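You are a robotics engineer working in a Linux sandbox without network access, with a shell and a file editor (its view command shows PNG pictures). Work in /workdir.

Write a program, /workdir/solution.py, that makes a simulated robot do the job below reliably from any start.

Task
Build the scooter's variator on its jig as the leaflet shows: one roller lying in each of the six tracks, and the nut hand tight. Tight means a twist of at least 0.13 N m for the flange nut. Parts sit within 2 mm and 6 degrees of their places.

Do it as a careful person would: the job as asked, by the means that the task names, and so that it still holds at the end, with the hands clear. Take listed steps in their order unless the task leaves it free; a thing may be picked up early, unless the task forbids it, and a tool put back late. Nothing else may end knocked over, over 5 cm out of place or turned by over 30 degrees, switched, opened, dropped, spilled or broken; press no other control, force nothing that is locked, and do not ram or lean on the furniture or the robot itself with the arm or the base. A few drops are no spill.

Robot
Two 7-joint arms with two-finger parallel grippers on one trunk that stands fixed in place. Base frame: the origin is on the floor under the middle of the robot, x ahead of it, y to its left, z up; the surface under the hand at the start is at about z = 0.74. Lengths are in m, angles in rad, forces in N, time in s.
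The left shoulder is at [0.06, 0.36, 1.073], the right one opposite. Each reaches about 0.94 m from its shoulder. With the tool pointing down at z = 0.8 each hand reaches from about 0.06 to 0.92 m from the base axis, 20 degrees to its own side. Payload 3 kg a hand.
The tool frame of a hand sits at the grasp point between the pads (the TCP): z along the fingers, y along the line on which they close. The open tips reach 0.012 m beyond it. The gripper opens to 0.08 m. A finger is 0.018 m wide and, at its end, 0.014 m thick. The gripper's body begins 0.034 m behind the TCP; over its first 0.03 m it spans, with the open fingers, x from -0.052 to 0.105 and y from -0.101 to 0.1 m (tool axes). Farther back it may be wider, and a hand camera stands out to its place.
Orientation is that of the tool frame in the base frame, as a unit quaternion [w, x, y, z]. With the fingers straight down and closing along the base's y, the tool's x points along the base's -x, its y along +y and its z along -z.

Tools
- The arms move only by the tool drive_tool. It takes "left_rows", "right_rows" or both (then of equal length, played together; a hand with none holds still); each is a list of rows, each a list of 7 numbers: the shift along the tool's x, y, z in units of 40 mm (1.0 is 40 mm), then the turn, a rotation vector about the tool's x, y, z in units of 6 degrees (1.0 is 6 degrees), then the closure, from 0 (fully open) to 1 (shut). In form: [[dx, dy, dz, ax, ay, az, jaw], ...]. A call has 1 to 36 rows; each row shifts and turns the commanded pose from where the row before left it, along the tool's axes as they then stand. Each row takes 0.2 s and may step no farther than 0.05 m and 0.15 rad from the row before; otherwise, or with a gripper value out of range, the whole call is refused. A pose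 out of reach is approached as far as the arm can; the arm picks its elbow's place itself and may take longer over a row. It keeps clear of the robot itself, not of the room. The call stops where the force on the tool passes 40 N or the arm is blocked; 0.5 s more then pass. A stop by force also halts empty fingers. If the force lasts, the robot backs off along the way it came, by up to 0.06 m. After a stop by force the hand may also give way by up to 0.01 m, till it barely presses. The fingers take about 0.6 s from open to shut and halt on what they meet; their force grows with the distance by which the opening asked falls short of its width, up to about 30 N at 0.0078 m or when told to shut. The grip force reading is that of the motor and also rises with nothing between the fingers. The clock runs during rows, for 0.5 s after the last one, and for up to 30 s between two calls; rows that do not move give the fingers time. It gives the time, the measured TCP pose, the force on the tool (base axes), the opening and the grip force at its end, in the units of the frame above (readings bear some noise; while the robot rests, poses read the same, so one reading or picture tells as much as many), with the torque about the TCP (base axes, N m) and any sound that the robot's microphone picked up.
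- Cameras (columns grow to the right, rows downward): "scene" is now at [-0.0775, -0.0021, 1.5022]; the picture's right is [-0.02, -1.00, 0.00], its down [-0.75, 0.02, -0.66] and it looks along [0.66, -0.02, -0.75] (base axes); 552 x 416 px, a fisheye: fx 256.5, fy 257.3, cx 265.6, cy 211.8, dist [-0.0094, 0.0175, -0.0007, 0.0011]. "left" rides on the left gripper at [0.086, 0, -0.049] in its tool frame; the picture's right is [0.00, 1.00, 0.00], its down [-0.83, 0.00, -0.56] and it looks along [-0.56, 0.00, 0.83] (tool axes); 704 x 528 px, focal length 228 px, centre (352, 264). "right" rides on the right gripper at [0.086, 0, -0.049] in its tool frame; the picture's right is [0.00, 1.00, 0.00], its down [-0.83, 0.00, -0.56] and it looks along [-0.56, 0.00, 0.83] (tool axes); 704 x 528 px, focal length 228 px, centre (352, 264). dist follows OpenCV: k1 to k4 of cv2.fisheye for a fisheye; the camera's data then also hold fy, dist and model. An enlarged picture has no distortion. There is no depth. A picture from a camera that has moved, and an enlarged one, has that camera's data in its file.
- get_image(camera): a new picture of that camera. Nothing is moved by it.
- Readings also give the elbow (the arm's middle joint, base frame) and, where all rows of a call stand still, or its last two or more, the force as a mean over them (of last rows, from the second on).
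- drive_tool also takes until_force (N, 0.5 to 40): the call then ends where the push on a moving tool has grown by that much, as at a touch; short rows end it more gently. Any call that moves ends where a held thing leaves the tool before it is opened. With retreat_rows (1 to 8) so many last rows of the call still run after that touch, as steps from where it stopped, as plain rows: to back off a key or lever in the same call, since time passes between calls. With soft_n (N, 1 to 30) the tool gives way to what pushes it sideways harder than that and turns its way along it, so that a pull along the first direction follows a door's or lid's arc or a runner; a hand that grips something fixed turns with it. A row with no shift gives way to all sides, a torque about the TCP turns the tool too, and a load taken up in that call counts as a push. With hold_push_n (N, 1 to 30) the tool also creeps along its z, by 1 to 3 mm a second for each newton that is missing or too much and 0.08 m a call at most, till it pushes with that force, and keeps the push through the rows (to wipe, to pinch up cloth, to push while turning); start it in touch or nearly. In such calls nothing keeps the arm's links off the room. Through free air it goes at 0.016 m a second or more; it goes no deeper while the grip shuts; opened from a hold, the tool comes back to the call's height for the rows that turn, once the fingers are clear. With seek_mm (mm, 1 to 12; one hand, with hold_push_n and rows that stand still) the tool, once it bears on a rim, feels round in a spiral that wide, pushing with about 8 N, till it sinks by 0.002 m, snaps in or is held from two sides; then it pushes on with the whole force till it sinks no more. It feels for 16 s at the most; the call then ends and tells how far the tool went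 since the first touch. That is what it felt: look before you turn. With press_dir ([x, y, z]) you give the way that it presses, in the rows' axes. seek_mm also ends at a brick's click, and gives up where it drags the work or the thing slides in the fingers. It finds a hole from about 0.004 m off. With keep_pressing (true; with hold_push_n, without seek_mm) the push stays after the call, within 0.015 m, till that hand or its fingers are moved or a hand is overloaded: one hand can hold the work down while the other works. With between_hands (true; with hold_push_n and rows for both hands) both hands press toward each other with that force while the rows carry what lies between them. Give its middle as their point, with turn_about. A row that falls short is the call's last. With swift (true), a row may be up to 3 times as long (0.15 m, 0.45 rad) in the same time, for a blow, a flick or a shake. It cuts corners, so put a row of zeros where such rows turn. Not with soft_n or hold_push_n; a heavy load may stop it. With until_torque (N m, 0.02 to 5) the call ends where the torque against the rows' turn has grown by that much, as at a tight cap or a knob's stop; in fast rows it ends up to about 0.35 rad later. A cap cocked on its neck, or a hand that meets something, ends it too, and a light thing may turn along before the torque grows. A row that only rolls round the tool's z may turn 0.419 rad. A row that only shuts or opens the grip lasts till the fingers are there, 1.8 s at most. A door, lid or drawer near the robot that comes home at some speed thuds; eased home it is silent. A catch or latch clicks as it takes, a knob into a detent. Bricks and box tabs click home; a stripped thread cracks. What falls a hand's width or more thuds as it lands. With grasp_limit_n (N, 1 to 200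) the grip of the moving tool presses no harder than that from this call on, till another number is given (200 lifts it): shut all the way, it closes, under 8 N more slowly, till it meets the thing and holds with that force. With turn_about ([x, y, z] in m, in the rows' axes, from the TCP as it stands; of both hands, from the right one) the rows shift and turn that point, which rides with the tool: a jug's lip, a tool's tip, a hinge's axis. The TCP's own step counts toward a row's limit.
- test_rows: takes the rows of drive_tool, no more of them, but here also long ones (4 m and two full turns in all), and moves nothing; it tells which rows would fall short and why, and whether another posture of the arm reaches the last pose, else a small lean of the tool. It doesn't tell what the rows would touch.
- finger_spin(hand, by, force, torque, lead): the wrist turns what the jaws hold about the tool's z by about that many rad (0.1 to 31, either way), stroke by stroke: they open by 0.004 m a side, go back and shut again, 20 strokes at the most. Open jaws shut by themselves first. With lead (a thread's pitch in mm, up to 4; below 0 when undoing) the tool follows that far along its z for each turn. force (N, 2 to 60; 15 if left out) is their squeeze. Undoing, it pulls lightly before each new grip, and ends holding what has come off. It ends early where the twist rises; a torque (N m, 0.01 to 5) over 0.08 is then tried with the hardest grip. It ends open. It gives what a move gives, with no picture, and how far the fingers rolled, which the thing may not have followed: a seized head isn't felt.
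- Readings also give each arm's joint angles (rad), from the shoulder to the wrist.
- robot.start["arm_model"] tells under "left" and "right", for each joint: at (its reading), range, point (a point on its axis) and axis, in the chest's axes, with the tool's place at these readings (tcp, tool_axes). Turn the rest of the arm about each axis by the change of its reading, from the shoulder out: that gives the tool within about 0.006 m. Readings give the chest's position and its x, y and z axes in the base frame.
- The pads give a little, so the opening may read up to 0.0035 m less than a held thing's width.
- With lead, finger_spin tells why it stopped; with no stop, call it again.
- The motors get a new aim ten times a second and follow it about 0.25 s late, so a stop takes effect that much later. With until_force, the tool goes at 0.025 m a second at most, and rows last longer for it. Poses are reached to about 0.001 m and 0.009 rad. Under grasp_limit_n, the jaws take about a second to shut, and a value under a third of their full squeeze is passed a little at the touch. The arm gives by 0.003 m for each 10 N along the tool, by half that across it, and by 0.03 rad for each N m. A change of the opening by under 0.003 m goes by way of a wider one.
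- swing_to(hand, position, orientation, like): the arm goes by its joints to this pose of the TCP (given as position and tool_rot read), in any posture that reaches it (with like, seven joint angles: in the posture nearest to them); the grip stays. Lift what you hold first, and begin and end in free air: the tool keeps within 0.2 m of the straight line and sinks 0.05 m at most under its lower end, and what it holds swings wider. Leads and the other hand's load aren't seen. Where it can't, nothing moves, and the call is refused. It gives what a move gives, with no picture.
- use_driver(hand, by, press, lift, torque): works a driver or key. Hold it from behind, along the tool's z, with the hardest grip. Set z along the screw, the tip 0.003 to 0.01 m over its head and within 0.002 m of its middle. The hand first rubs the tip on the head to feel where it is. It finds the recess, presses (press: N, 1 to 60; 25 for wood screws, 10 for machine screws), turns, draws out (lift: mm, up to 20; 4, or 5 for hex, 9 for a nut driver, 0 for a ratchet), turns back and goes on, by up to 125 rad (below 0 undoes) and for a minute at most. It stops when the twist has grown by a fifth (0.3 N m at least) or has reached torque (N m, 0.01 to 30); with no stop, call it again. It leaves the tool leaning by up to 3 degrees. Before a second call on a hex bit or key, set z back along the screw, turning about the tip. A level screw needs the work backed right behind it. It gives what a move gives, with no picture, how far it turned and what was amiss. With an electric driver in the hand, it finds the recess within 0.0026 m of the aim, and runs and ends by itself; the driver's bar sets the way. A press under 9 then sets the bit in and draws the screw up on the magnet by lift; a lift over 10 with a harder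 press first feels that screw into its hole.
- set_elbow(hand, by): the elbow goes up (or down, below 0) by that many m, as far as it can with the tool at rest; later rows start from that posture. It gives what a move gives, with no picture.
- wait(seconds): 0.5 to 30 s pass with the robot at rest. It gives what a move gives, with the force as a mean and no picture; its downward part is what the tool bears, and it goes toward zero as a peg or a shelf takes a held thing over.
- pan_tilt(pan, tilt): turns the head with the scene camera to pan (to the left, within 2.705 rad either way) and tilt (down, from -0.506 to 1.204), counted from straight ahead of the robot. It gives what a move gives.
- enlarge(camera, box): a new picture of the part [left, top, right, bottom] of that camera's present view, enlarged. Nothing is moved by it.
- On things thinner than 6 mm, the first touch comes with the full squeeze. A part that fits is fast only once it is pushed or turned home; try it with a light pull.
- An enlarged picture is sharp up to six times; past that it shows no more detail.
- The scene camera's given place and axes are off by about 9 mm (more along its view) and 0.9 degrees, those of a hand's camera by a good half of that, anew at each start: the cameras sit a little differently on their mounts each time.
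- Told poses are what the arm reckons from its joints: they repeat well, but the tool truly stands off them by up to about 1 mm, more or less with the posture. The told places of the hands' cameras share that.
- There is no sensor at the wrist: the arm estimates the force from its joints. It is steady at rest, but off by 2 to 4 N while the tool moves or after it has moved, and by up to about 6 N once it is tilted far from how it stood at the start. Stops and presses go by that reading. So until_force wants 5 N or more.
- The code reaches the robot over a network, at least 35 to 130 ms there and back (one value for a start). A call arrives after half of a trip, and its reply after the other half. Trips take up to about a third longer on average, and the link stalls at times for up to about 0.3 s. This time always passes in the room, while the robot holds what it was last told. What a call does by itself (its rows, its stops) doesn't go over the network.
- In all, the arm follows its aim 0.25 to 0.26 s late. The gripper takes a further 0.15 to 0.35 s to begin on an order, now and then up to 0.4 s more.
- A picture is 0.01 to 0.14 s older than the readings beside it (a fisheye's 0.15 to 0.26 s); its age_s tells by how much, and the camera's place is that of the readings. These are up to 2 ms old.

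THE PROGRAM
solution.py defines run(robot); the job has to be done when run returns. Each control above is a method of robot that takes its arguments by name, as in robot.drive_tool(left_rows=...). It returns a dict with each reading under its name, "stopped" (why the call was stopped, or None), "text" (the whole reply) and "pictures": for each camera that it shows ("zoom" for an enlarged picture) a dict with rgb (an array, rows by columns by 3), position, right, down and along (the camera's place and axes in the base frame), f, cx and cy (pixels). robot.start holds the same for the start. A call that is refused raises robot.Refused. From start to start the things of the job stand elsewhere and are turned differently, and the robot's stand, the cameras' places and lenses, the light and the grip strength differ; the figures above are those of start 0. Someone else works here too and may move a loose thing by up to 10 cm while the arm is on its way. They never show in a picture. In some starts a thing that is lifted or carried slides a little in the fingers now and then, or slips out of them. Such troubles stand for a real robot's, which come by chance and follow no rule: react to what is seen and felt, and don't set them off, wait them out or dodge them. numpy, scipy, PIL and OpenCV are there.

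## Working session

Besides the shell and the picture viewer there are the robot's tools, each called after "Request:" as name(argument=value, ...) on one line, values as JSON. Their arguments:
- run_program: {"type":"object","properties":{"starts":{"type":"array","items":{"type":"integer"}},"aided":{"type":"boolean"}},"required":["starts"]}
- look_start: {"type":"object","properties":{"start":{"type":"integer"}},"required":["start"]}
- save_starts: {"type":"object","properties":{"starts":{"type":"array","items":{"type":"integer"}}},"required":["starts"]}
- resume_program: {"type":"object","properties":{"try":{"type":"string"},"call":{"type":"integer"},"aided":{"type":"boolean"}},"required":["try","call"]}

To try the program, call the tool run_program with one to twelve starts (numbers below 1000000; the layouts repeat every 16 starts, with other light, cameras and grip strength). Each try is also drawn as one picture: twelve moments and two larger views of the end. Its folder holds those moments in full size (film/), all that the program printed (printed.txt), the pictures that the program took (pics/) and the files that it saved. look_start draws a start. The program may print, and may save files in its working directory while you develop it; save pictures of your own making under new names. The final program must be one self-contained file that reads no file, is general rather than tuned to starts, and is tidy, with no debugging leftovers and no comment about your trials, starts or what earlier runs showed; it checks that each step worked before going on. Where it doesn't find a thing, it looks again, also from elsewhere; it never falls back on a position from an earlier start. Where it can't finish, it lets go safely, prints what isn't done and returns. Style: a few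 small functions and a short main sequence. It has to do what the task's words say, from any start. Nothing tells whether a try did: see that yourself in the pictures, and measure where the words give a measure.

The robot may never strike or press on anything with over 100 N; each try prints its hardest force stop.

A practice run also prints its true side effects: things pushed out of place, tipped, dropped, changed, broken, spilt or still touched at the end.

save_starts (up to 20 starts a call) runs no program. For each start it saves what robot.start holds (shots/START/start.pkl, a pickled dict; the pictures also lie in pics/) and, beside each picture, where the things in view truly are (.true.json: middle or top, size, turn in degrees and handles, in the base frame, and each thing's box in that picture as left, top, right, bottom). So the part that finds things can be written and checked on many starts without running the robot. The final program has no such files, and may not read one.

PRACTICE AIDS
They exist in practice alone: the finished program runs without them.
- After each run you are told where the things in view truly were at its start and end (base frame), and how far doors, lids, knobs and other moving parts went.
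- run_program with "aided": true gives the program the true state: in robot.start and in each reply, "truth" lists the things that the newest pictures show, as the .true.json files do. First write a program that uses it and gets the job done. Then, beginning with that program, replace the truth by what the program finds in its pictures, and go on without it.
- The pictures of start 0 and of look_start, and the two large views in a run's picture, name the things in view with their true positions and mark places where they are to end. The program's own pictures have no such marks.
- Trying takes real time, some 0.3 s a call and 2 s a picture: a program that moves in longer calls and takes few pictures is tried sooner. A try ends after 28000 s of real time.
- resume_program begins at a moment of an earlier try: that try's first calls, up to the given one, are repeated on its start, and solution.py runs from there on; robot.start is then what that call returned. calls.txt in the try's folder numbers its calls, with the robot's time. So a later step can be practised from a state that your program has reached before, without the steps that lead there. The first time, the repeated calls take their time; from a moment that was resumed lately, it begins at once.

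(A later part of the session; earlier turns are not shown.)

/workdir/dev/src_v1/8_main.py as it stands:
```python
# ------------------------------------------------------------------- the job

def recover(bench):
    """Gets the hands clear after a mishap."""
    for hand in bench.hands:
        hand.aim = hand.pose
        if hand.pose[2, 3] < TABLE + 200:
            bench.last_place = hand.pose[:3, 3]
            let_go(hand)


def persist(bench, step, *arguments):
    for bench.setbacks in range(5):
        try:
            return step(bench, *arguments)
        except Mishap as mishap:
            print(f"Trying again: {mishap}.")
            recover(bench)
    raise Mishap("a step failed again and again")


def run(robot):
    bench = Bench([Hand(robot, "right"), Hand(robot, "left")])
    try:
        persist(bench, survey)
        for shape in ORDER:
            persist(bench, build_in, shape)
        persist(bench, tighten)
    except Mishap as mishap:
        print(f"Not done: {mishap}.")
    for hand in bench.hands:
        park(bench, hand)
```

```bash
cd /workdir; cat src/7_job.py src/8_main.py
```

```text
# ------------------------------------------------------------------- looking

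def go(bench, hand, goal, **options):
    """Takes a hand to a pose, with the other one out of the way."""
    for other in bench.hands:
        if other is not hand:
            park(bench, other)
    hand.travel(goal, bench.blocks(), **options)


def park(bench, hand):
    if norm((hand.aim - hand.home)[:3, 3]) > 20:
        hand.travel(hand.home, bench.blocks())


def find_jig(bench, hand):
    for x, y in itertools.product((600, 480), (-100, 100, -300)):
        go(bench, hand, shift((x, y, 1050)) @ attitude(0))
        view = hand.look(np.array([x + 100, y, TABLE]), 500)
        for pixel in itertools.islice(view.patches(RED, 190, 0.15, lambda points: points[..., 0] < 1200), 3):
            point = view.on_level(pixel, TABLE + 14) - Z * 14
            guesses = [shift(point) @ turn(Z * yaw) for yaw in range(-60, 61, 5)]
            score, T = locate(hand.look(point, 150), JIG, guesses, 50, (9, 9, 9, 1, 1, 4))
            if score > 0.6:
                return shift(T[:3, 3] * (1, 1, 0) + Z * TABLE) @ turn(Z * bearing(T[:3, 0]))
    raise Mishap("the jig is not to be seen")


def calibrate(bench, hand):
    """Finds how a hand's camera sits from views of the jig; gives the jig's pose as that hand has it."""
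    point, slack = apply(bench.jig, Z * 40), (9, 9, 9, 2, 2, 2)
    views, seen = [], []
    for yaw, tip, distance in ((-170, 25, 220), (-110, 0, 200), (-50, 15, 260), (90, 10, 200), (30, -20, 200),
                               (0, 0, 200)):
        go(bench, hand, hand.facing(point, distance, bearing(point - hand.shoulder) + hand.sign * yaw, tip), land=False)
        view = hand.look(point - Z * 20, 105)
        _, T = locate(view, JIG, [bench.jig @ turn(Z * a) for a in (-2, 0, 2)], 25, slack)
        score, T = refine(view, JIG, T, slack)
        if score > 0.6:
            views.append(view)
            seen.append(T)
    if len(views) < 4:
        raise Mishap(f"the {hand.side} camera does not see the jig well")
    hand.white = np.percentile(views[-1].colours(apply(seen[-1], LABEL)), 75, axis=0)
    hand.mount, jig, _ = fit_mount(views, seen, bench.jig)
    return jig


def scan(bench, hand, y, tip=0.0):
    """Looks anew at a strip of the table, y to the left of the jig."""
    point = apply(bench.jig, (-40, y, 0))
    hand.set_gap(80, move=False)
    go(bench, hand, hand.facing(point, 320, 0, tip), land=False)
    if 200 < abs(y) < 350:
        bench.find_board(hand.look(apply(bench.jig, (-75, 275 * hand.sign, 0)), 220), hand.sign)
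    bench.forget(point, 75, Y)
    for x in (-140, 10):
        bench.find_parts(hand.look(apply(bench.jig, (x, y, 0)), 125))


def survey(bench):
    """Finds the jig, sets both hands by it, and finds the parts."""
    bench.set_jig(find_jig(bench, bench.hands[0]))
    for hand in bench.hands:
        jig = calibrate(bench, hand)
        if hand is bench.hands[0]:
            bench.set_jig(raised(jig, TABLE - jig[2, 3]))
        hand.aim = shift((bench.jig - jig)[:3, 3]) @ hand.aim
        hand.offset = hand.offset + (bench.jig - jig)[:3, 3]
        for y in (225, 75, 375, 525):
            scan(bench, hand, y * hand.sign)


def find(bench, shape):
    """The loose parts of a shape; looks for one, from other places too, if none is known."""
    last = bench.last_place[1] - bench.jig[1, 3]
    strips = sorted(range(-525, 526, 150), key=lambda y: abs(y - last))
    for y, tip in [(last, 10)] + [(y, 20) for y in strips] + [(y * 6 / 7, -10) for y in strips] + [(None, None)]:
        parts = [part for part in bench.loose if part.shape is shape]
        if parts:
            return [part for part in parts if bench.on_work(part.middle)] or parts
        if y is not None:
            scan(bench, bench.hands[int(y > 0)], y, tip)
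    raise Mishap(f"no {shape.name} is to be seen")


def inspect(bench, plan):
    """The part of a plan, as the hand sees it from close by."""
    hand, part = plan.hand, plan.part
    if bench.on_work(part.middle):
        return part
    go(bench, hand, hand.facing(part.middle, 140, hand.split(plan.start @ plan.grip.tool)[1]), land=False)
    bench.forget(part.middle, part.shape.radius + 3)
    bench.last_place = part.middle
    for radius in (part.shape.radius + 25, 130):
        bench.find_parts(hand.look(part.middle, radius))
        near = [other for other in bench.loose if other.shape is part.shape and norm(other.middle - part.middle) < 15]
        if near:
            return near[0]
    return None


def regard(hand):
    """Corrects the pose of the part in a hand by a picture."""
    shape, held = hand.load.shape, hand.load.pose
    view = hand.look(apply(hand.pose, hand.load.middle), 1.3 * max(shape.radius, shape.height / 2) + 6)
    guesses = [view.tool @ held @ turn(Z * a) for a in ((0, -15, 15, 30) if shape is NUT else (0,))]
    score, T = locate(view, shape, guesses, 5, (2, 2, 2, 3, 3, 3))
    if score > 0.35:
        hand.load = Part(shape, inv(view.tool) @ T)
    return score > 0.35


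def view_work(bench, hand, from_above=False):
    """A picture of the work, from the robot's side or from above."""
    point = apply(bench.jig, Z * 72)
    yaw = bearing(point - hand.shoulder)
    attitudes = [attitude(yaw + hand.sign * spin, tip) for spin, tip in ((0, 30), (-90, 25), (-170, 12))]
    go(bench, hand, hand.viewing(point + Z * 160, attitudes) if from_above else hand.facing(point, 160, yaw), land=False)
    view = hand.look(point, 52)
    bench.refit(view)
    return view


def check_work(bench, hand, shape):
    """Looks which parts of a shape sit in their places; tells whether they are more than before."""
    before = bench.missing(shape)
    hand.set_gap(45, move=False)
    view = view_work(bench, hand, from_above=shape is ROLLER)
    bench.forget(bench.jig[:3, 3], 43)
    if shape is ROLLER:
        for seat in bench.seats(shape):
            bench.check_track(view, seat)
    else:
        for seat in bench.free_seats(shape):
            bench.check_seat(view, shape, seat)
    if shape in (ROLLER, BUSH, WASHER, NUT) and bench.missing(shape) >= before:
        bench.find_stray(view, shape)
    return bench.missing(shape) < before


# ------------------------------------------------------------------ handling

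NUDGES = np.vstack([np.zeros(3)] + [polar(radius, first + np.array([0, 180, 90, 270]))
                                    for radius, first in ((1.0, 0), (1.5, 45), (2.2, 0))])


def pick(bench, plan):
    hand, shape, tool = plan.hand, plan.part.shape, plan.start @ plan.grip.tool
    up = unit(Z - tool[:3, 1] * tool[2, 1])
    flat = shape.height < 3 and apply(plan.grip.tool, FINGER)[:, 2].min() > 0
    hand.set_gap(plan.grip.width + OPENING, move=False)
    go(bench, hand, shift(35 * up) @ tool)
    bench.forget(plan.part.middle, shape.radius + 3)
    if hand.feel(raised(tool, -2 * flat), 5) > 2 + 2 * flat:
        raise Mishap(f"something is in the way of the fingers at the {shape.name}")
    hand.set_gap(0)
    if not 0.65 * plan.grip.width < hand.gap < plan.grip.width + 4.5:
        hand.set_gap(plan.grip.width + OPENING)
        raise Mishap(f"the fingers missed the {shape.name}")
    hand.load = Part(shape, shift((inv(hand.pose) @ tool)[:3, 3] * (1, 0, 1)) @ inv(plan.grip.tool))
    hand.move(shift(20 * up) @ hand.aim, 8)


def let_go(hand, wider=OPENING):
    hand.load = None
    hand.set_gap(hand.gap + wider)
    hand.move(raised(hand.aim, 45), 20)


def carry(bench, hand, pose):
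    """Brings the part in a hand to a pose, and looks how it is held; tells whether it was seen."""
    go(bench, hand, pose @ inv(hand.load.pose))
    return regard(hand)


def lower(hand, goal, short):
    """Lowers the part in a hand till it is less than some way short of a pose, trying a little to
    each side where it is caught. Gives the shift by which it went down."""
    for nudge in apply(turn(Z * (bearing(hand.aim[:3, 1]) - 90)), NUDGES):
        tool = shift(nudge) @ goal @ inv(hand.load.pose)
        hand.move(raised(tool, max(hand.aim[2, 3] - tool[2, 3], 0)))
        if hand.feel(tool) < short:
            return nudge
        hand.move(raised(hand.aim, hand.pose[2, 3] + 4 - hand.aim[2, 3]), 8)
        regard(hand)
    raise Mishap(f"the {hand.load.shape.name} does not go down")


def set_down(bench, hand, pose):
    """Sets the part in a hand on the table."""
    shape = hand.load.shape
    carry(bench, hand, raised(pose, 25))
    hand.feel(raised(pose, -1) @ inv(hand.load.pose))
    let_go(hand)
    bench.sightings.append(bench.settled(shape, pose))


def put_away(bench, hand):
    """Sets the part in a hand on a free spot, tilted as it is."""
    shape, pose = hand.load.shape, hand.aim @ hand.load.pose
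    spot = free_spot(bench, hand.load)
    places = [(0, shape.resting(spot, angle_between(pose[:3, 2], Z), yaw)) for yaw in range(0, 360, 15)]
    grip = Grip(inv(hand.load.pose), hand.gap, 0)
    costs, poses = best_holds(hand, shape, [grip], places, bench.blocks())
    lift = spot[2] + 0.5 - apply(pose, shape.corners)[:, 2].min()
    set_down(bench, hand, poses[0] if costs[0] < np.inf else placed(pose, (*spot[:2], pose[2, 3] + lift)))


def fetch(bench, shape, goals):
    """Picks up a part so that it can be brought to a goal, by way of the table if need be."""
    for _ in range(7):
        parts = find(bench, shape)
        plan = choose(bench, parts, goals)
        if not plan:
            bench.forget(parts[0].middle, 1)
            raise Mishap(f"there is no way to take hold of the {shape.name}")
        plan.hand.set_gap(plan.grip.width + OPENING, move=False)
        part = inspect(bench, plan)
        holds = pick_plans(bench, [plan.hand], part) if part else []
        if part and plan.stopover:
            plan = complete(bench, holds + pinch_plans(bench, [plan.hand], part), [(0, plan.goal)])
            if plan:
                pick(bench, plan)
                set_down(bench, plan.hand, plan.goal)
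        elif plan := complete(bench, holds, goals):
            pick(bench, plan)
            return plan
    raise Mishap(f"the {shape.name} could not be brought into a good grip")


def turn_sheave(bench, angle):
    """Turns the sheave on the shaft by one of its pins, or by the bush on it."""
    sheave, = bench.fitted(SHEAVE)
    arc = [sheave.pose @ turn(Z * a) for a in np.linspace(0, angle, int(abs(angle) / 6) + 3)]
    blocks = [TABLE_TOP] + bench.furniture + sheave.blocks[:3] + sum((p.blocks for p in bench.fitted(PLATE)), [])
    options = []
    for hand, seat in itertools.product(bench.hands, ON_SHEAVE[BUSH]):
        shape, knob = (PIN, seat[:3, 3] * (1, 1, 0)) if bench.is_free(BUSH, sheave.pose @ seat) else (BUSH, seat[:3, 3])
        grips = [grip._replace(tool=T @ grip.tool) for grip in GRIPS[shape] for T in PIN.likenesses]
        tools = np.array([shift(apply(T, knob)) for T in arc])[:, None] @ np.array([grip.tool for grip in grips])
        costs = hold_costs(hand, tools[[0, len(arc) // 2, -1]], grips[0].width, blocks).max(axis=0)
        costs += [grip.cost + (hand is not bench.hands[0]) for grip in grips] + bench.whim(len(grips))
        options.append((costs.min(), hand, list(tools[:, costs.argmin()]), grips[0].width))
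    cost, hand, tools, width = min(options, key=lambda option: option[0])
    if cost == np.inf:
        raise Mishap("no pin of the sheave is within reach")
    hand.set_gap(width + OPENING, move=False)
    go(bench, hand, raised(tools[0], 25))
    if hand.feel(tools[0]) > 2:
        raise Mishap("something is in the way of the fingers at the sheave")
    hand.set_gap(width - 3.5)
    hand.follow(tools[1:])
    let_go(hand)
    bench.move_built(sheave, arc[-1])
    view_work(bench, hand, from_above=True)


# ------------------------------------------------------------------ building

def bring_seat_near(bench, shape):
    """Turns the sheave while all its free seats are much harder to reach than they could be."""
    grips = [grip for grip in GRIPS[shape] if (grip.width == 13 if shape is ROLLER else grip.cost < 0.4)]
    for _ in range(3):
        sheave, angles = bench.fitted(SHEAVE)[0], np.arange(-180, 180, 15)
        first, *others = [inv(sheave.pose) @ seat for seat in bench.free_seats(shape)]
        costs = []
        for T in [sheave.pose @ turn(Z * a) for a in angles]:
            blocks = [block for part in bench.built if part is not sheave for block in part.blocks[:2]
                      if part.shape not in ON_SHEAVE] + Part(SHEAVE, T).blocks + bench.furniture
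            costs.append(min(best_holds(hand, shape, grips, releases(shape, T @ first), blocks)[0].min()
                             for hand in bench.hands))
        here = [0] + [bearing(apply(seat, shape.middle)) - bearing(apply(first, shape.middle)) for seat in others]
        if not np.interp(here, angles, np.minimum(costs, 99), period=360).min() > min(costs) + 3:
            return
        turns = wrap(angles[np.array(costs) < min(costs) + 1.2, None] - here).ravel()
        turn_sheave(bench, np.clip(min(turns, key=abs), -60, 60))


def square_sheave(bench):
    """Turns the sheave, and the plate with it, as the leaflet shows them."""
    for _ in range(3):
        error = wrap(SHEAVE_YAW - bearing((inv(bench.jig) @ bench.fitted(PLATE)[0].pose)[:3, 0]), 120)
        if abs(error) < 2:
            return
        turn_sheave(bench, error)


def lay_roller(bench, hand, goal):
    """Lowers a roller as far into its track as the fingers allow."""
    over = inv(bench.fitted(SHEAVE)[0].pose) @ goal
    carry(bench, hand, raised(goal, 18))
    bench.refit(hand.look(apply(bench.jig, Z * 72), 52))
    tool = bench.fitted(SHEAVE)[0].pose @ over @ inv(hand.load.pose)
    hand.move(raised(tool, 14))
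    if hand.feel(raised(tool, -1), 2.5, 6) > 5:
        raise Mishap("something is in the way of the fingers at the track")
    let_go(hand, 4)


def plug_bush(bench, hand, goal):
    """Slides a bush onto its pin, and then, taking the pin along, into the plate's hole."""
    holes = apply(bench.fitted(PLATE)[0].pose, PINS)
    hole = holes[norm(holes - goal[:3, 3], axis=1).argmin()]
    if not carry(bench, hand, raised(goal, 17.5)):
        raise Mishap("the guide bush has shifted in the fingers")
    nudge = lower(hand, raised(goal, 7), 2.5)
    lower(hand, placed(goal, (*(hole + nudge)[:2], goal[2, 3] - 2)), 3.3)
    let_go(hand)


def slide_on_shaft(bench, hand, goal):
    if not carry(bench, hand, raised(goal, TABLE + SHAFT_TIP + 4.5 - goal[2, 3])):
        raise Mishap(f"the {hand.load.shape.name} has shifted in the fingers")
    lower(hand, goal, 2.5)
    let_go(hand)


def build_in(bench, shape):
    """Brings one part of a shape into its place."""
    if bench.setbacks and check_work(bench, bench.hands[0], shape):
        return
    if shape in ON_SHEAVE and not any(bench.on_work(part.middle) for part in bench.loose):
        bring_seat_near(bench, shape)
    if shape is WASHER:
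        square_sheave(bench)
    plan = fetch(bench, shape, [place for seat in bench.free_seats(shape) for place in releases(shape, seat)])
    {ROLLER: lay_roller, BUSH: plug_bush}.get(shape, slide_on_shaft)(bench, plan.hand, plan.goal)
    if not check_work(bench, plan.hand, shape):
        raise Mishap(f"the {shape.name} does not sit in its place")


def see_nut(bench, hand):
    """The height and the yaw of the nut on the shaft, corrected by a picture."""
    nut, = bench.fitted(NUT)
    view = bench.screened(hand.look(nut.middle, 26), NUT)
    guesses = [raised(T, z) for T in spun(nut.pose, 60, 20) for z in (0, -2.5, 2.5)]
    score, T = max((refine(view, NUT, T, (0.3, 0.3, 2, 1, 1, 10)) for T in guesses), key=lambda fit: fit[0])
    T = T if score > 0.35 else nut.pose
    return T[2, 3] - TABLE, bearing(T[:3, 0])


def plan_strokes(bench):
    """The hand, the grip, and the range of the nut's yaw (from, to) through which they can best turn it."""
    yaws, nut = np.arange(0, 720, 10), bench.fitted(NUT)[0]
    grips = [grip for grip in GRIPS[NUT] if grip.width == 19 and grip.cost < 2]
    poses = np.array([bench.on_shaft(NUT_SEAT, yaw) for yaw in yaws])
    options = []
    for hand in bench.hands:
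        costs = hold_costs(hand, poses[:, None] @ np.array([grip.tool for grip in grips]), 21, bench.blocks(nut))
        for span, first in itertools.product((7, 13, 19), range(36)):
            worst = costs[first:first + span + 1].max(axis=0) + [grip.cost for grip in grips]
            options.append((worst.min() + 30 / span, hand, grips[worst.argmin()], yaws[first + span], yaws[first]))
    cost, *best = min(options, key=lambda option: option[0])
    if cost == np.inf:
        raise Mishap("the nut is out of reach")
    return best


def tighten(bench):
    """Turns the nut down, stroke by stroke, till it resists enough to force the jaws apart."""
    hand, grip, most, least = plan_strokes(bench)

    def tools(height, start, end, step, pitch=0.0):
        return [bench.on_shaft(height + pitch * (yaw - start) / 360, yaw) @ grip.tool
                for yaw in np.linspace(start, end, int(abs(end - start) / step) + 2)]

    hand.set_gap(28, move=False)
    go(bench, hand, bench.on_shaft(SEATS[NUT] + 20, most - 30) @ grip.tool)
    yaw = most - 30
    for stroke in range(70):
        last = yaw
        if stroke % 3 == 0:
            height, yaw = see_nut(bench, hand)
        yaw = most - (most - yaw) % 60
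        hand.set_gap(28, move=False)
        hand.play([hand.aim] + tools(height if stroke else SEATS[NUT] + 20, last, yaw, 24), 0.6, swift=True)
        if not stroke and hand.feel(bench.on_shaft(height, yaw) @ grip.tool) > 3:
            raise Mishap("something is in the way of the fingers at the nut")
        hand.set_gap(0)
        gap = hand.gap
        while yaw > least:
            end = max(least, yaw - (25 if height < NUT_SEAT + 1.5 else 360))
            stop = hand.play(tools(height - 0.7 * (height > 98), yaw, end, 14, 1.5), until_torque=0.45, swift=True)
            reached = end + wrap(bearing((hand.pose @ inv(grip.tool))[:3, 0]) - end)
            height, yaw = height - 1.5 * (yaw - reached) / 360, reached if stop else end
            if hand.gap > gap + 0.6 and height < NUT_SEAT + 1.5:
                return let_go(hand)
            if stop:
                break
        bench.move_built(bench.fitted(NUT)[0], bench.on_shaft(height, yaw))
    raise Mishap("the nut does not get tight")


# ------------------------------------------------------------------- the job

def clear_hands(bench):
    """Sets down what the hands hold, and gets them clear of the table."""
    for hand in bench.hands:
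        hand.aim = hand.pose
        if hand.load:
            put_away(bench, hand)
        elif hand.pose[2, 3] < TABLE + 160:
            bench.last_place = hand.pose[:3, 3]
            let_go(hand)


def recover(bench):
    """Clears the hands after a mishap, and looks at the table where it happened."""
    clear_hands(bench)
    if bench.built or bench.sightings:
        y = bench.last_place[1] - bench.jig[1, 3]
        scan(bench, bench.hands[int(y > 0)], y, 10)


def persist(bench, step, *arguments):
    """Does a step, and tries it again after a mishap."""
    for bench.setbacks in range(min(8, bench.patience)):
        try:
            if bench.setbacks:
                recover(bench)
            return step(bench, *arguments)
        except Mishap as mishap:
            bench.patience -= 1
            print(f"Setback: {mishap}.")
    raise Mishap("too many setbacks")


def run(robot):
    bench = Bench([Hand(robot, "right"), Hand(robot, "left")])
    try:
        persist(bench, survey)
        for shape in ORDER:
            while bench.missing(shape):
                persist(bench, build_in, shape)
        persist(bench, tighten)
    except Mishap:
        missing = [f"{shape.name} ({bench.missing(shape)})" for shape in ORDER if bench.missing(shape)]
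        print(f"Not done: the nut is not tight; parts not built in: {', '.join(missing) or 'none'}.")
    for step in [clear_hands] + [functools.partial(park, hand=hand) for hand in bench.hands]:
        with contextlib.suppress(Mishap):
            step(bench)
```

```bash
cd /workdir; cat dev/devlog.py; cat dev/mk.sh; cat dev/mkexp.py; cat dev/x1.py; cat dev/util.py; cat dev/show.py; cat dev/ed.py; ls; ls dev
```

```text
# ---- dev logging
import pickle, time, sys, traceback
np.set_printoptions(precision=2,suppress=True,linewidth=200)
_LOG=[]; _TXT=[]; _T=[0.0]; _CALL=[0]; _EV=[]
def _fmt(a): return '%.2f'%a if isinstance(a,(float,np.floating)) else str(a)
def note(*a): _TXT.append('%6.1f c%-4d '%(_T[0],_CALL[0])+' '.join(map(_fmt,a)))
def _pose(T): return '%s ax%s yaw %.1f'%(T[:3,3],T[:3,2],bearing(T[:3,0]))
_look=Hand.look
def _logged(self,point,radius):
    v=_look(self,point,radius)
    _LOG.append(dict(rgb=cv2.imencode('.png',v.rgb)[1],f=v.focal,cx=v.centre[0]+.5,cy=v.centre[1]+.5,tool=v.tool,mount=self.mount,white=self.white,gap=v.gap,side=self.side,point=np.array(point),time=self.reading['time'],fits=[],by=sys._getframe(1).f_code.co_name))
    v.index=len(_LOG)-1; note('  look',v.index,self.side,_LOG[-1]['by'],np.array(point),radius)
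    return v
Hand.look=_logged
_play=Hand.play
def _played(self,poses,trust=0.0,**o):
    n=len(self.rows(poses,3 if o.get('swift') else 1)); r='RAISED'
    try:
        r=_play(self,poses,trust,**o); return r
    finally:
        _T[0]=self.reading['time']
        f=sys._getframe(1); who=[]
        while len(who)<3 and f: who+=[f.f_code.co_name] if f.f_code.co_name not in ('follow','_w','go') else []; f=f.f_back
        extra=[l for l in self.reading['text'].split('\n') if 'sound' in l.lower() or 'microphone' in l.lower() or 'heard' in l.lower()]
        note('   ',self.side[0],'<'.join(who),n,self.pose[:3,3].round(1),'err',(self.pose-poses[-1])[:3,3],'%.1f'%norm(turn_vector(self.pose@inv(poses[-1]))),'gap %.1f'%self.gap,'F',np.round(self.read('wrist_force'),1),'Mz %.2f'%self.read('wrist_torque')[2],'st %.2f'%self.strain(self.pose),'q',*np.degrees(self.read('joint angles')).round().astype(int)[[2,4,5,6]],'m%.0f'%self.posture(self.pose)[3],('STOP '+r) if r else '',extra or '')
_call=Hand.call
def _called(self,control,**k):
    _CALL[0]+=1; return _call(self,control,**k)
Hand.call=_called
Hand.play=_played
def _wrap(name,after):
    f=globals()[name]
    def _w(*a,**k):
        t=time.process_time(); r=f(*a,**k); after(sys._getframe(1).f_code.co_name,a,r,time.process_time()-t); return r
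    globals()[name]=_w
def _fit(by,a,r,t):
    f=sys._getframe(2); chain=[]
    while f and len(chain)<3: chain+=[f.f_code.co_name] if f.f_code.co_name not in ('_w','<listcomp>','<genexpr>') else []; f=f.f_back
    if chain[0] in ('recognise','locate') or (chain[0]=='see_nut' and r[0]<.45): return
    note('  fit',chain[0],a[0].index,a[1].name,r[0],_pose(r[1])); _LOG[a[0].index]['fits'].append((a[1].name,r[0],r[1]))
_wrap('locate',_fit); _wrap('refine',_fit)
_regard=regard
def regard(hand):
    b=hand.load; r=_regard(hand); a=hand.load
    note('  held',r,a.middle,'change',a.middle-b.middle,turn_vector(a.pose@inv(b.pose))); return r
_wrap('check_work',lambda by,a,r,t:note('CHECK',a[2].name,r,'missing',a[0].missing(a[2]),[((p.middle-a[0].jig[:3,3]).round(1).tolist(),round(float(p.score),2)) for p in a[0].fitted(a[2])],'strays',[(p.shape.name,p.middle.round(1).tolist()) for p in a[0].loose if a[0].on_work(p.middle)]))
_wrap('see_nut',lambda by,a,r,t:note('NUT',*r))
_wrap('lower',lambda by,a,r,t:(note('LOWERED',r),r.any() and _EV.append('nudge-'+a[0].load.shape.name.split()[-1])))
_wrap('bring_seat_near',lambda by,a,r,t:note('bring cpu',t))
_wrap('fit_mount',lambda by,a,r,t:note('mount',(inv(LENS)@r[0])[:3,3],turn_vector(inv(LENS)@r[0]),'jig',_pose(r[1]),r[2]))
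_wrap('scan',lambda by,a,r,t:note('scan',a[2],'cpu',t,[(p.shape.name.split()[-1],round(float(p.score),2),*p.middle.round().astype(int).tolist()) for p in a[0].loose if abs(p.middle[1]-a[0].jig[1,3]-a[2])<90]))
_wrap('inspect',lambda by,a,r,t:note('inspect',*((r.shape.name,r.score,_pose(r.pose),'moved',r.middle-a[1].part.middle) if r else ('NOT FOUND',))))
def _lean(T): return 'lean %.0f tip %.0f'%(angle_between(T[:3,2],-Z),np.degrees(np.arcsin(T[2,0])))
_pick=pick
def pick(bench,p):
    note('PICK',p.part.shape.name,p.hand.side,'cost',p.cost,'w',p.grip.width,_lean(p.start@p.grip.tool),'->',_lean(p.goal@p.grip.tool),'goal',_pose(p.goal),'held',apply(inv(p.grip.tool),p.part.shape.middle),'gz %.1f'%(apply(p.goal,p.part.shape.middle)[2]-TABLE)); _pick(bench,p)
_wrap('choose',lambda by,a,r,t:(note('CHOOSE cpu',t,r and (r.hand.side,round(r.cost,1),r.part.middle,r.stopover)),r and r.stopover and _EV.append('stage-'+r.part.shape.name.split()[-1])))
_wrap('turn_sheave',lambda by,a,r,t:(note('TURNED',a[1],'now',bearing(a[0].fitted(SHEAVE)[0].pose[:3,0])),_EV.append('turn')))
_print=print
def print(*a): note('PRINT',*a); _EV.append('[%.0f %s]'%(_T[0],' '.join(map(str,a))[:110]))
_run=run
def run(robot):
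    t0=time.time()
    try: (body if 'body' in globals() else _run)(robot)
    except Exception: note(traceback.format_exc()); _EV.append(traceback.format_exc()[-400:])
    finally:
        pickle.dump(_LOG,open('views.pkl','wb')); open('log.txt','w').write('\n'.join(_TXT)+'\n')
        _print('sim %.0f real %.0f cpu %.0f'%(_T[0],time.time()-t0,time.process_time()),*_EV)
#!/bin/bash
cd /workdir; cat src/[1-8]_*.py dev/devlog.py "$@" > solution.py; python3 -m py_compile solution.py; date
import sys,re; sys.path.insert(0,'/workdir/dev')
from util import *
out={}
for run in sys.argv[2:]:
    V=load(run); L=open(glob.glob(f'/workdir/runs/{run}/log.txt')[0]).read()
    J=[np.array(m[0].split()+[m[1]],float) for m in re.findall(r'mount .* jig \[(.*?)\] ax.*yaw (\S+)',L)]
    d={}
    for side in ('right','left'):
        v=[v for v in V if v.info['side']==side][-1]; d[side]=(v.info['mount'].tolist(),np.array(v.white,float).tolist())
    d['J']=[j.tolist() for j in J]; out[run]=d
open('/tmp/cal.py','w').write('CAL=%r\n'%out+'''
def restore(robot,run):
    c=CAL[run]; B=Bench([Hand(robot,'right'),Hand(robot,'left')]); J=np.array([*c['J'][0][:2],740]); B.set_jig(shift(J)@turn(Z*c['J'][0][3]))
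    for h,j in zip(B.hands,c['J']):
        h.mount,h.white=map(np.array,c[h.side]); h.offset=J-j[:3]; h.aim=h.pose; h.jaw=1.0 if h.read('gripper_force')>5 else 1-h.gap/80
    return B
''')
import os; os.system('bash /workdir/dev/mk.sh /tmp/cal.py '+sys.argv[1])
def body(robot):
    B=restore(robot,'018_start32'); h=B.hands[0]
    S=shift((715.16,-9.38,789.3))@turn(Z*65.5); B.built=[Part(SHEAVE,S),Part(PLATE,shift((715.29,-9.21,816.39))@turn(Z*66.2))]
    B.built+=[Part(BUSH,S@ON_SHEAVE[BUSH][k]) for k in (1,2)]
    T0=h.aim; rad,tan=polar(1,65.5),polar(1,155.5); rng=np.random.default_rng(1)
    def gauge():
        v=h.look(apply(B.jig,Z*72),52); B.refit(v); S,P=B.fitted(SHEAVE)[0].pose,B.fitted(PLATE)[0].pose
        pin,hole=apply(S,PINS[0]),apply(P,PINS[0]); e=pin-hole
        return pin,hole,'e(%.1f %.1f)'%(e@rad,e@tan)
    def height(pin):
        v=h.look(pin*(1,1,0)+Z*823,18)
        s,T=locate(v,BUSH,[shift(pin*(1,1,0)+Z*z)@turn(Z*35) for z in (814,816,818.5)],1,(.3,.3,2,1,1,1))
        return T[2,3]
    pin,hole,e=gauge(); out=[e]
    for k in range(20):
        off=rng.uniform(-1.3,1.3,2)*(k>0)
        tool=placed(T0,(*(hole+rad*off[0]+tan*off[1]+(T0[:2,3]-(728.7,21.0)).tolist().__add__([0]))[:2],840.4))
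        h.move(tool); got=h.pose[:3,3]-hole
        h.set_gap(22); h.play([h.aim]); pin,hole,e=gauge(); z=height(pin)
        out.append('%d off(%.1f %.1f) got(%.1f %.1f) %s z %.1f%s'%(k,*off,got@rad,got@tan,e,z,' PROUD'*int(z>817)))
        note('TRIAL',out[-1])
        h.move(placed(T0,(*pin[:2],(818.3 if z>817 else 814.2)+19.3))); h.set_gap(0); h.move(placed(h.aim,(*h.aim[:2,3],840.4)),4)
    _EV.append('\n'.join(out))
import glob, pickle, time, sys
SRC=''.join(open(f).read() for f in sorted(glob.glob('/workdir/src/[1-8]_*.py')))
exec(compile(SRC,'src','exec'))
SHAPES={x.name:x for x in list(ORDER)+[JIG,BOARD]}
np.set_printoptions(precision=2,suppress=True,linewidth=170)
def toolpose(pic,r,h,mode='b'):
    C=np.eye(4); C[:3,:3]=Rotation.from_matrix(np.array([pic['right'],pic['down'],pic['along']]).T).as_matrix(); C[:3,3]=np.array(pic['position'])*1000
    T=C@inv(LENS)
    return T if mode=='a' else placed(T,np.array(r[h+'_position'])*1000)
def draw(view,items,gamma=0.7):
    im=np.ascontiguousarray((255*(view.rgb/view.rgb.max())**gamma).astype('u1')[...,::-1])
    for shape,T in items:
        for u,v in view.outline(shape,T)[1]:
            cv2.circle(im,(int(u*16),int(v*16)),14,(0,0,255),-1,cv2.LINE_AA,4)
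    return im
def mont(ims,cols,w=704,out='/tmp/m.png'):
    ims=[cv2.resize(i,(w,w*3//4),interpolation=cv2.INTER_AREA) for i in ims]
    while len(ims)%cols: ims.append(np.zeros_like(ims[0]))
    cv2.imwrite(out,np.vstack([np.hstack(ims[i:i+cols]) for i in range(0,len(ims),cols)]))
def load(run):
    out=[]
    for d in pickle.load(open(glob.glob(f'/workdir/runs/{run}*/views.pkl')[0],'rb')):
        d['rgb']=cv2.imdecode(d['rgb'],1); v=View(d,d['tool'],d['mount'],d['gap'],d.get('white',np.ones(3))); v.info=d; out.append(v)
    return out
def runof(s): return glob.glob(f'/workdir/runs/01[56]_start{s%16+16}')[0].split('/')[-1]
def tiles(s):
    V=load(runof(s)); J=V[0].info['jigs']
    out=[v for v in V if abs(v.info['point'][2]-740)<3 and not np.allclose(v.info['mount'],LENS) and any(abs(v.info['point'][0]-J[v.info['side']][0,3]-x)<6 for x in (-145,35,-75))]
    for side in J:
        cal=[v for v in V if v.info['side']==side and abs(v.info['point'][2]-760)<3][-1]; mine=[v for v in out if v.info['side']==side]
        cal.camera=cal.tool@mine[0].info['mount']; cal.eye=cal.camera[:3,3]
        w=np.percentile(cal.colours(apply(J[side],LABEL)),75,axis=0)
        for v in mine: v.white=w
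    return out,J
import sys; sys.path.insert(0,'/workdir/dev')
from util import *
names=SHAPES
run=sys.argv[1]; V=load(run); ims=[]
for a in sys.argv[2:]:
    plain=a.endswith('p'); v=V[int(a.rstrip('p'))]; best={}
    for n,s,T in v.info['fits']:
        if s>best.get(n,(0,))[0]: best[n]=(s,T)
    im=draw(v,[] if plain else [(names[n],T) for n,(s,T) in best.items()])
    cv2.putText(im,a+' '+v.info['by']+' '+' '.join('%s %.2f'%(n[-6:],s) for n,(s,T) in best.items()),(5,22),0,.7,(0,255,255),2); ims.append(im)
n=len(ims); mont(ims,1 if n==1 else 2 if n<=4 else 3 if n<=9 else 4,704 if n<=4 else 520 if n<=9 else 400)
def sub(f,a,b):
    f='/workdir/src/'+f if not f.startswith('/') else f
    s=open(f).read(); assert s.count(a)==1,(f,s.count(a),a); open(f,'w').write(s.replace(a,b))
def cut(f,a,b,new):
    f='/workdir/src/'+f if not f.startswith('/') else f
    s=open(f).read(); i=s.index(a); j=s.index(b,i) if b else len(s); open(f,'w').write(s[:i]+new+s[j:])
__pycache__
dev
pics
runs
shots
solution.py
src
src_old
start0
X0.pkl
ba.py
devlog.py
dimfit.py
dims.py
e1.py
e2.py
e3.py
e4.py
e5.py
e6.py
e7.py
e8.py
ed.py
exp_common.py
geo.py
lib0.py
mk.sh
mkexp.py
mont.py
mount0.pkl
show.py
src_v1
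t_find.py
t_jig.py
t_plan.py
t_seat.py
topview.py
truth.py
util.py
x1.py
```

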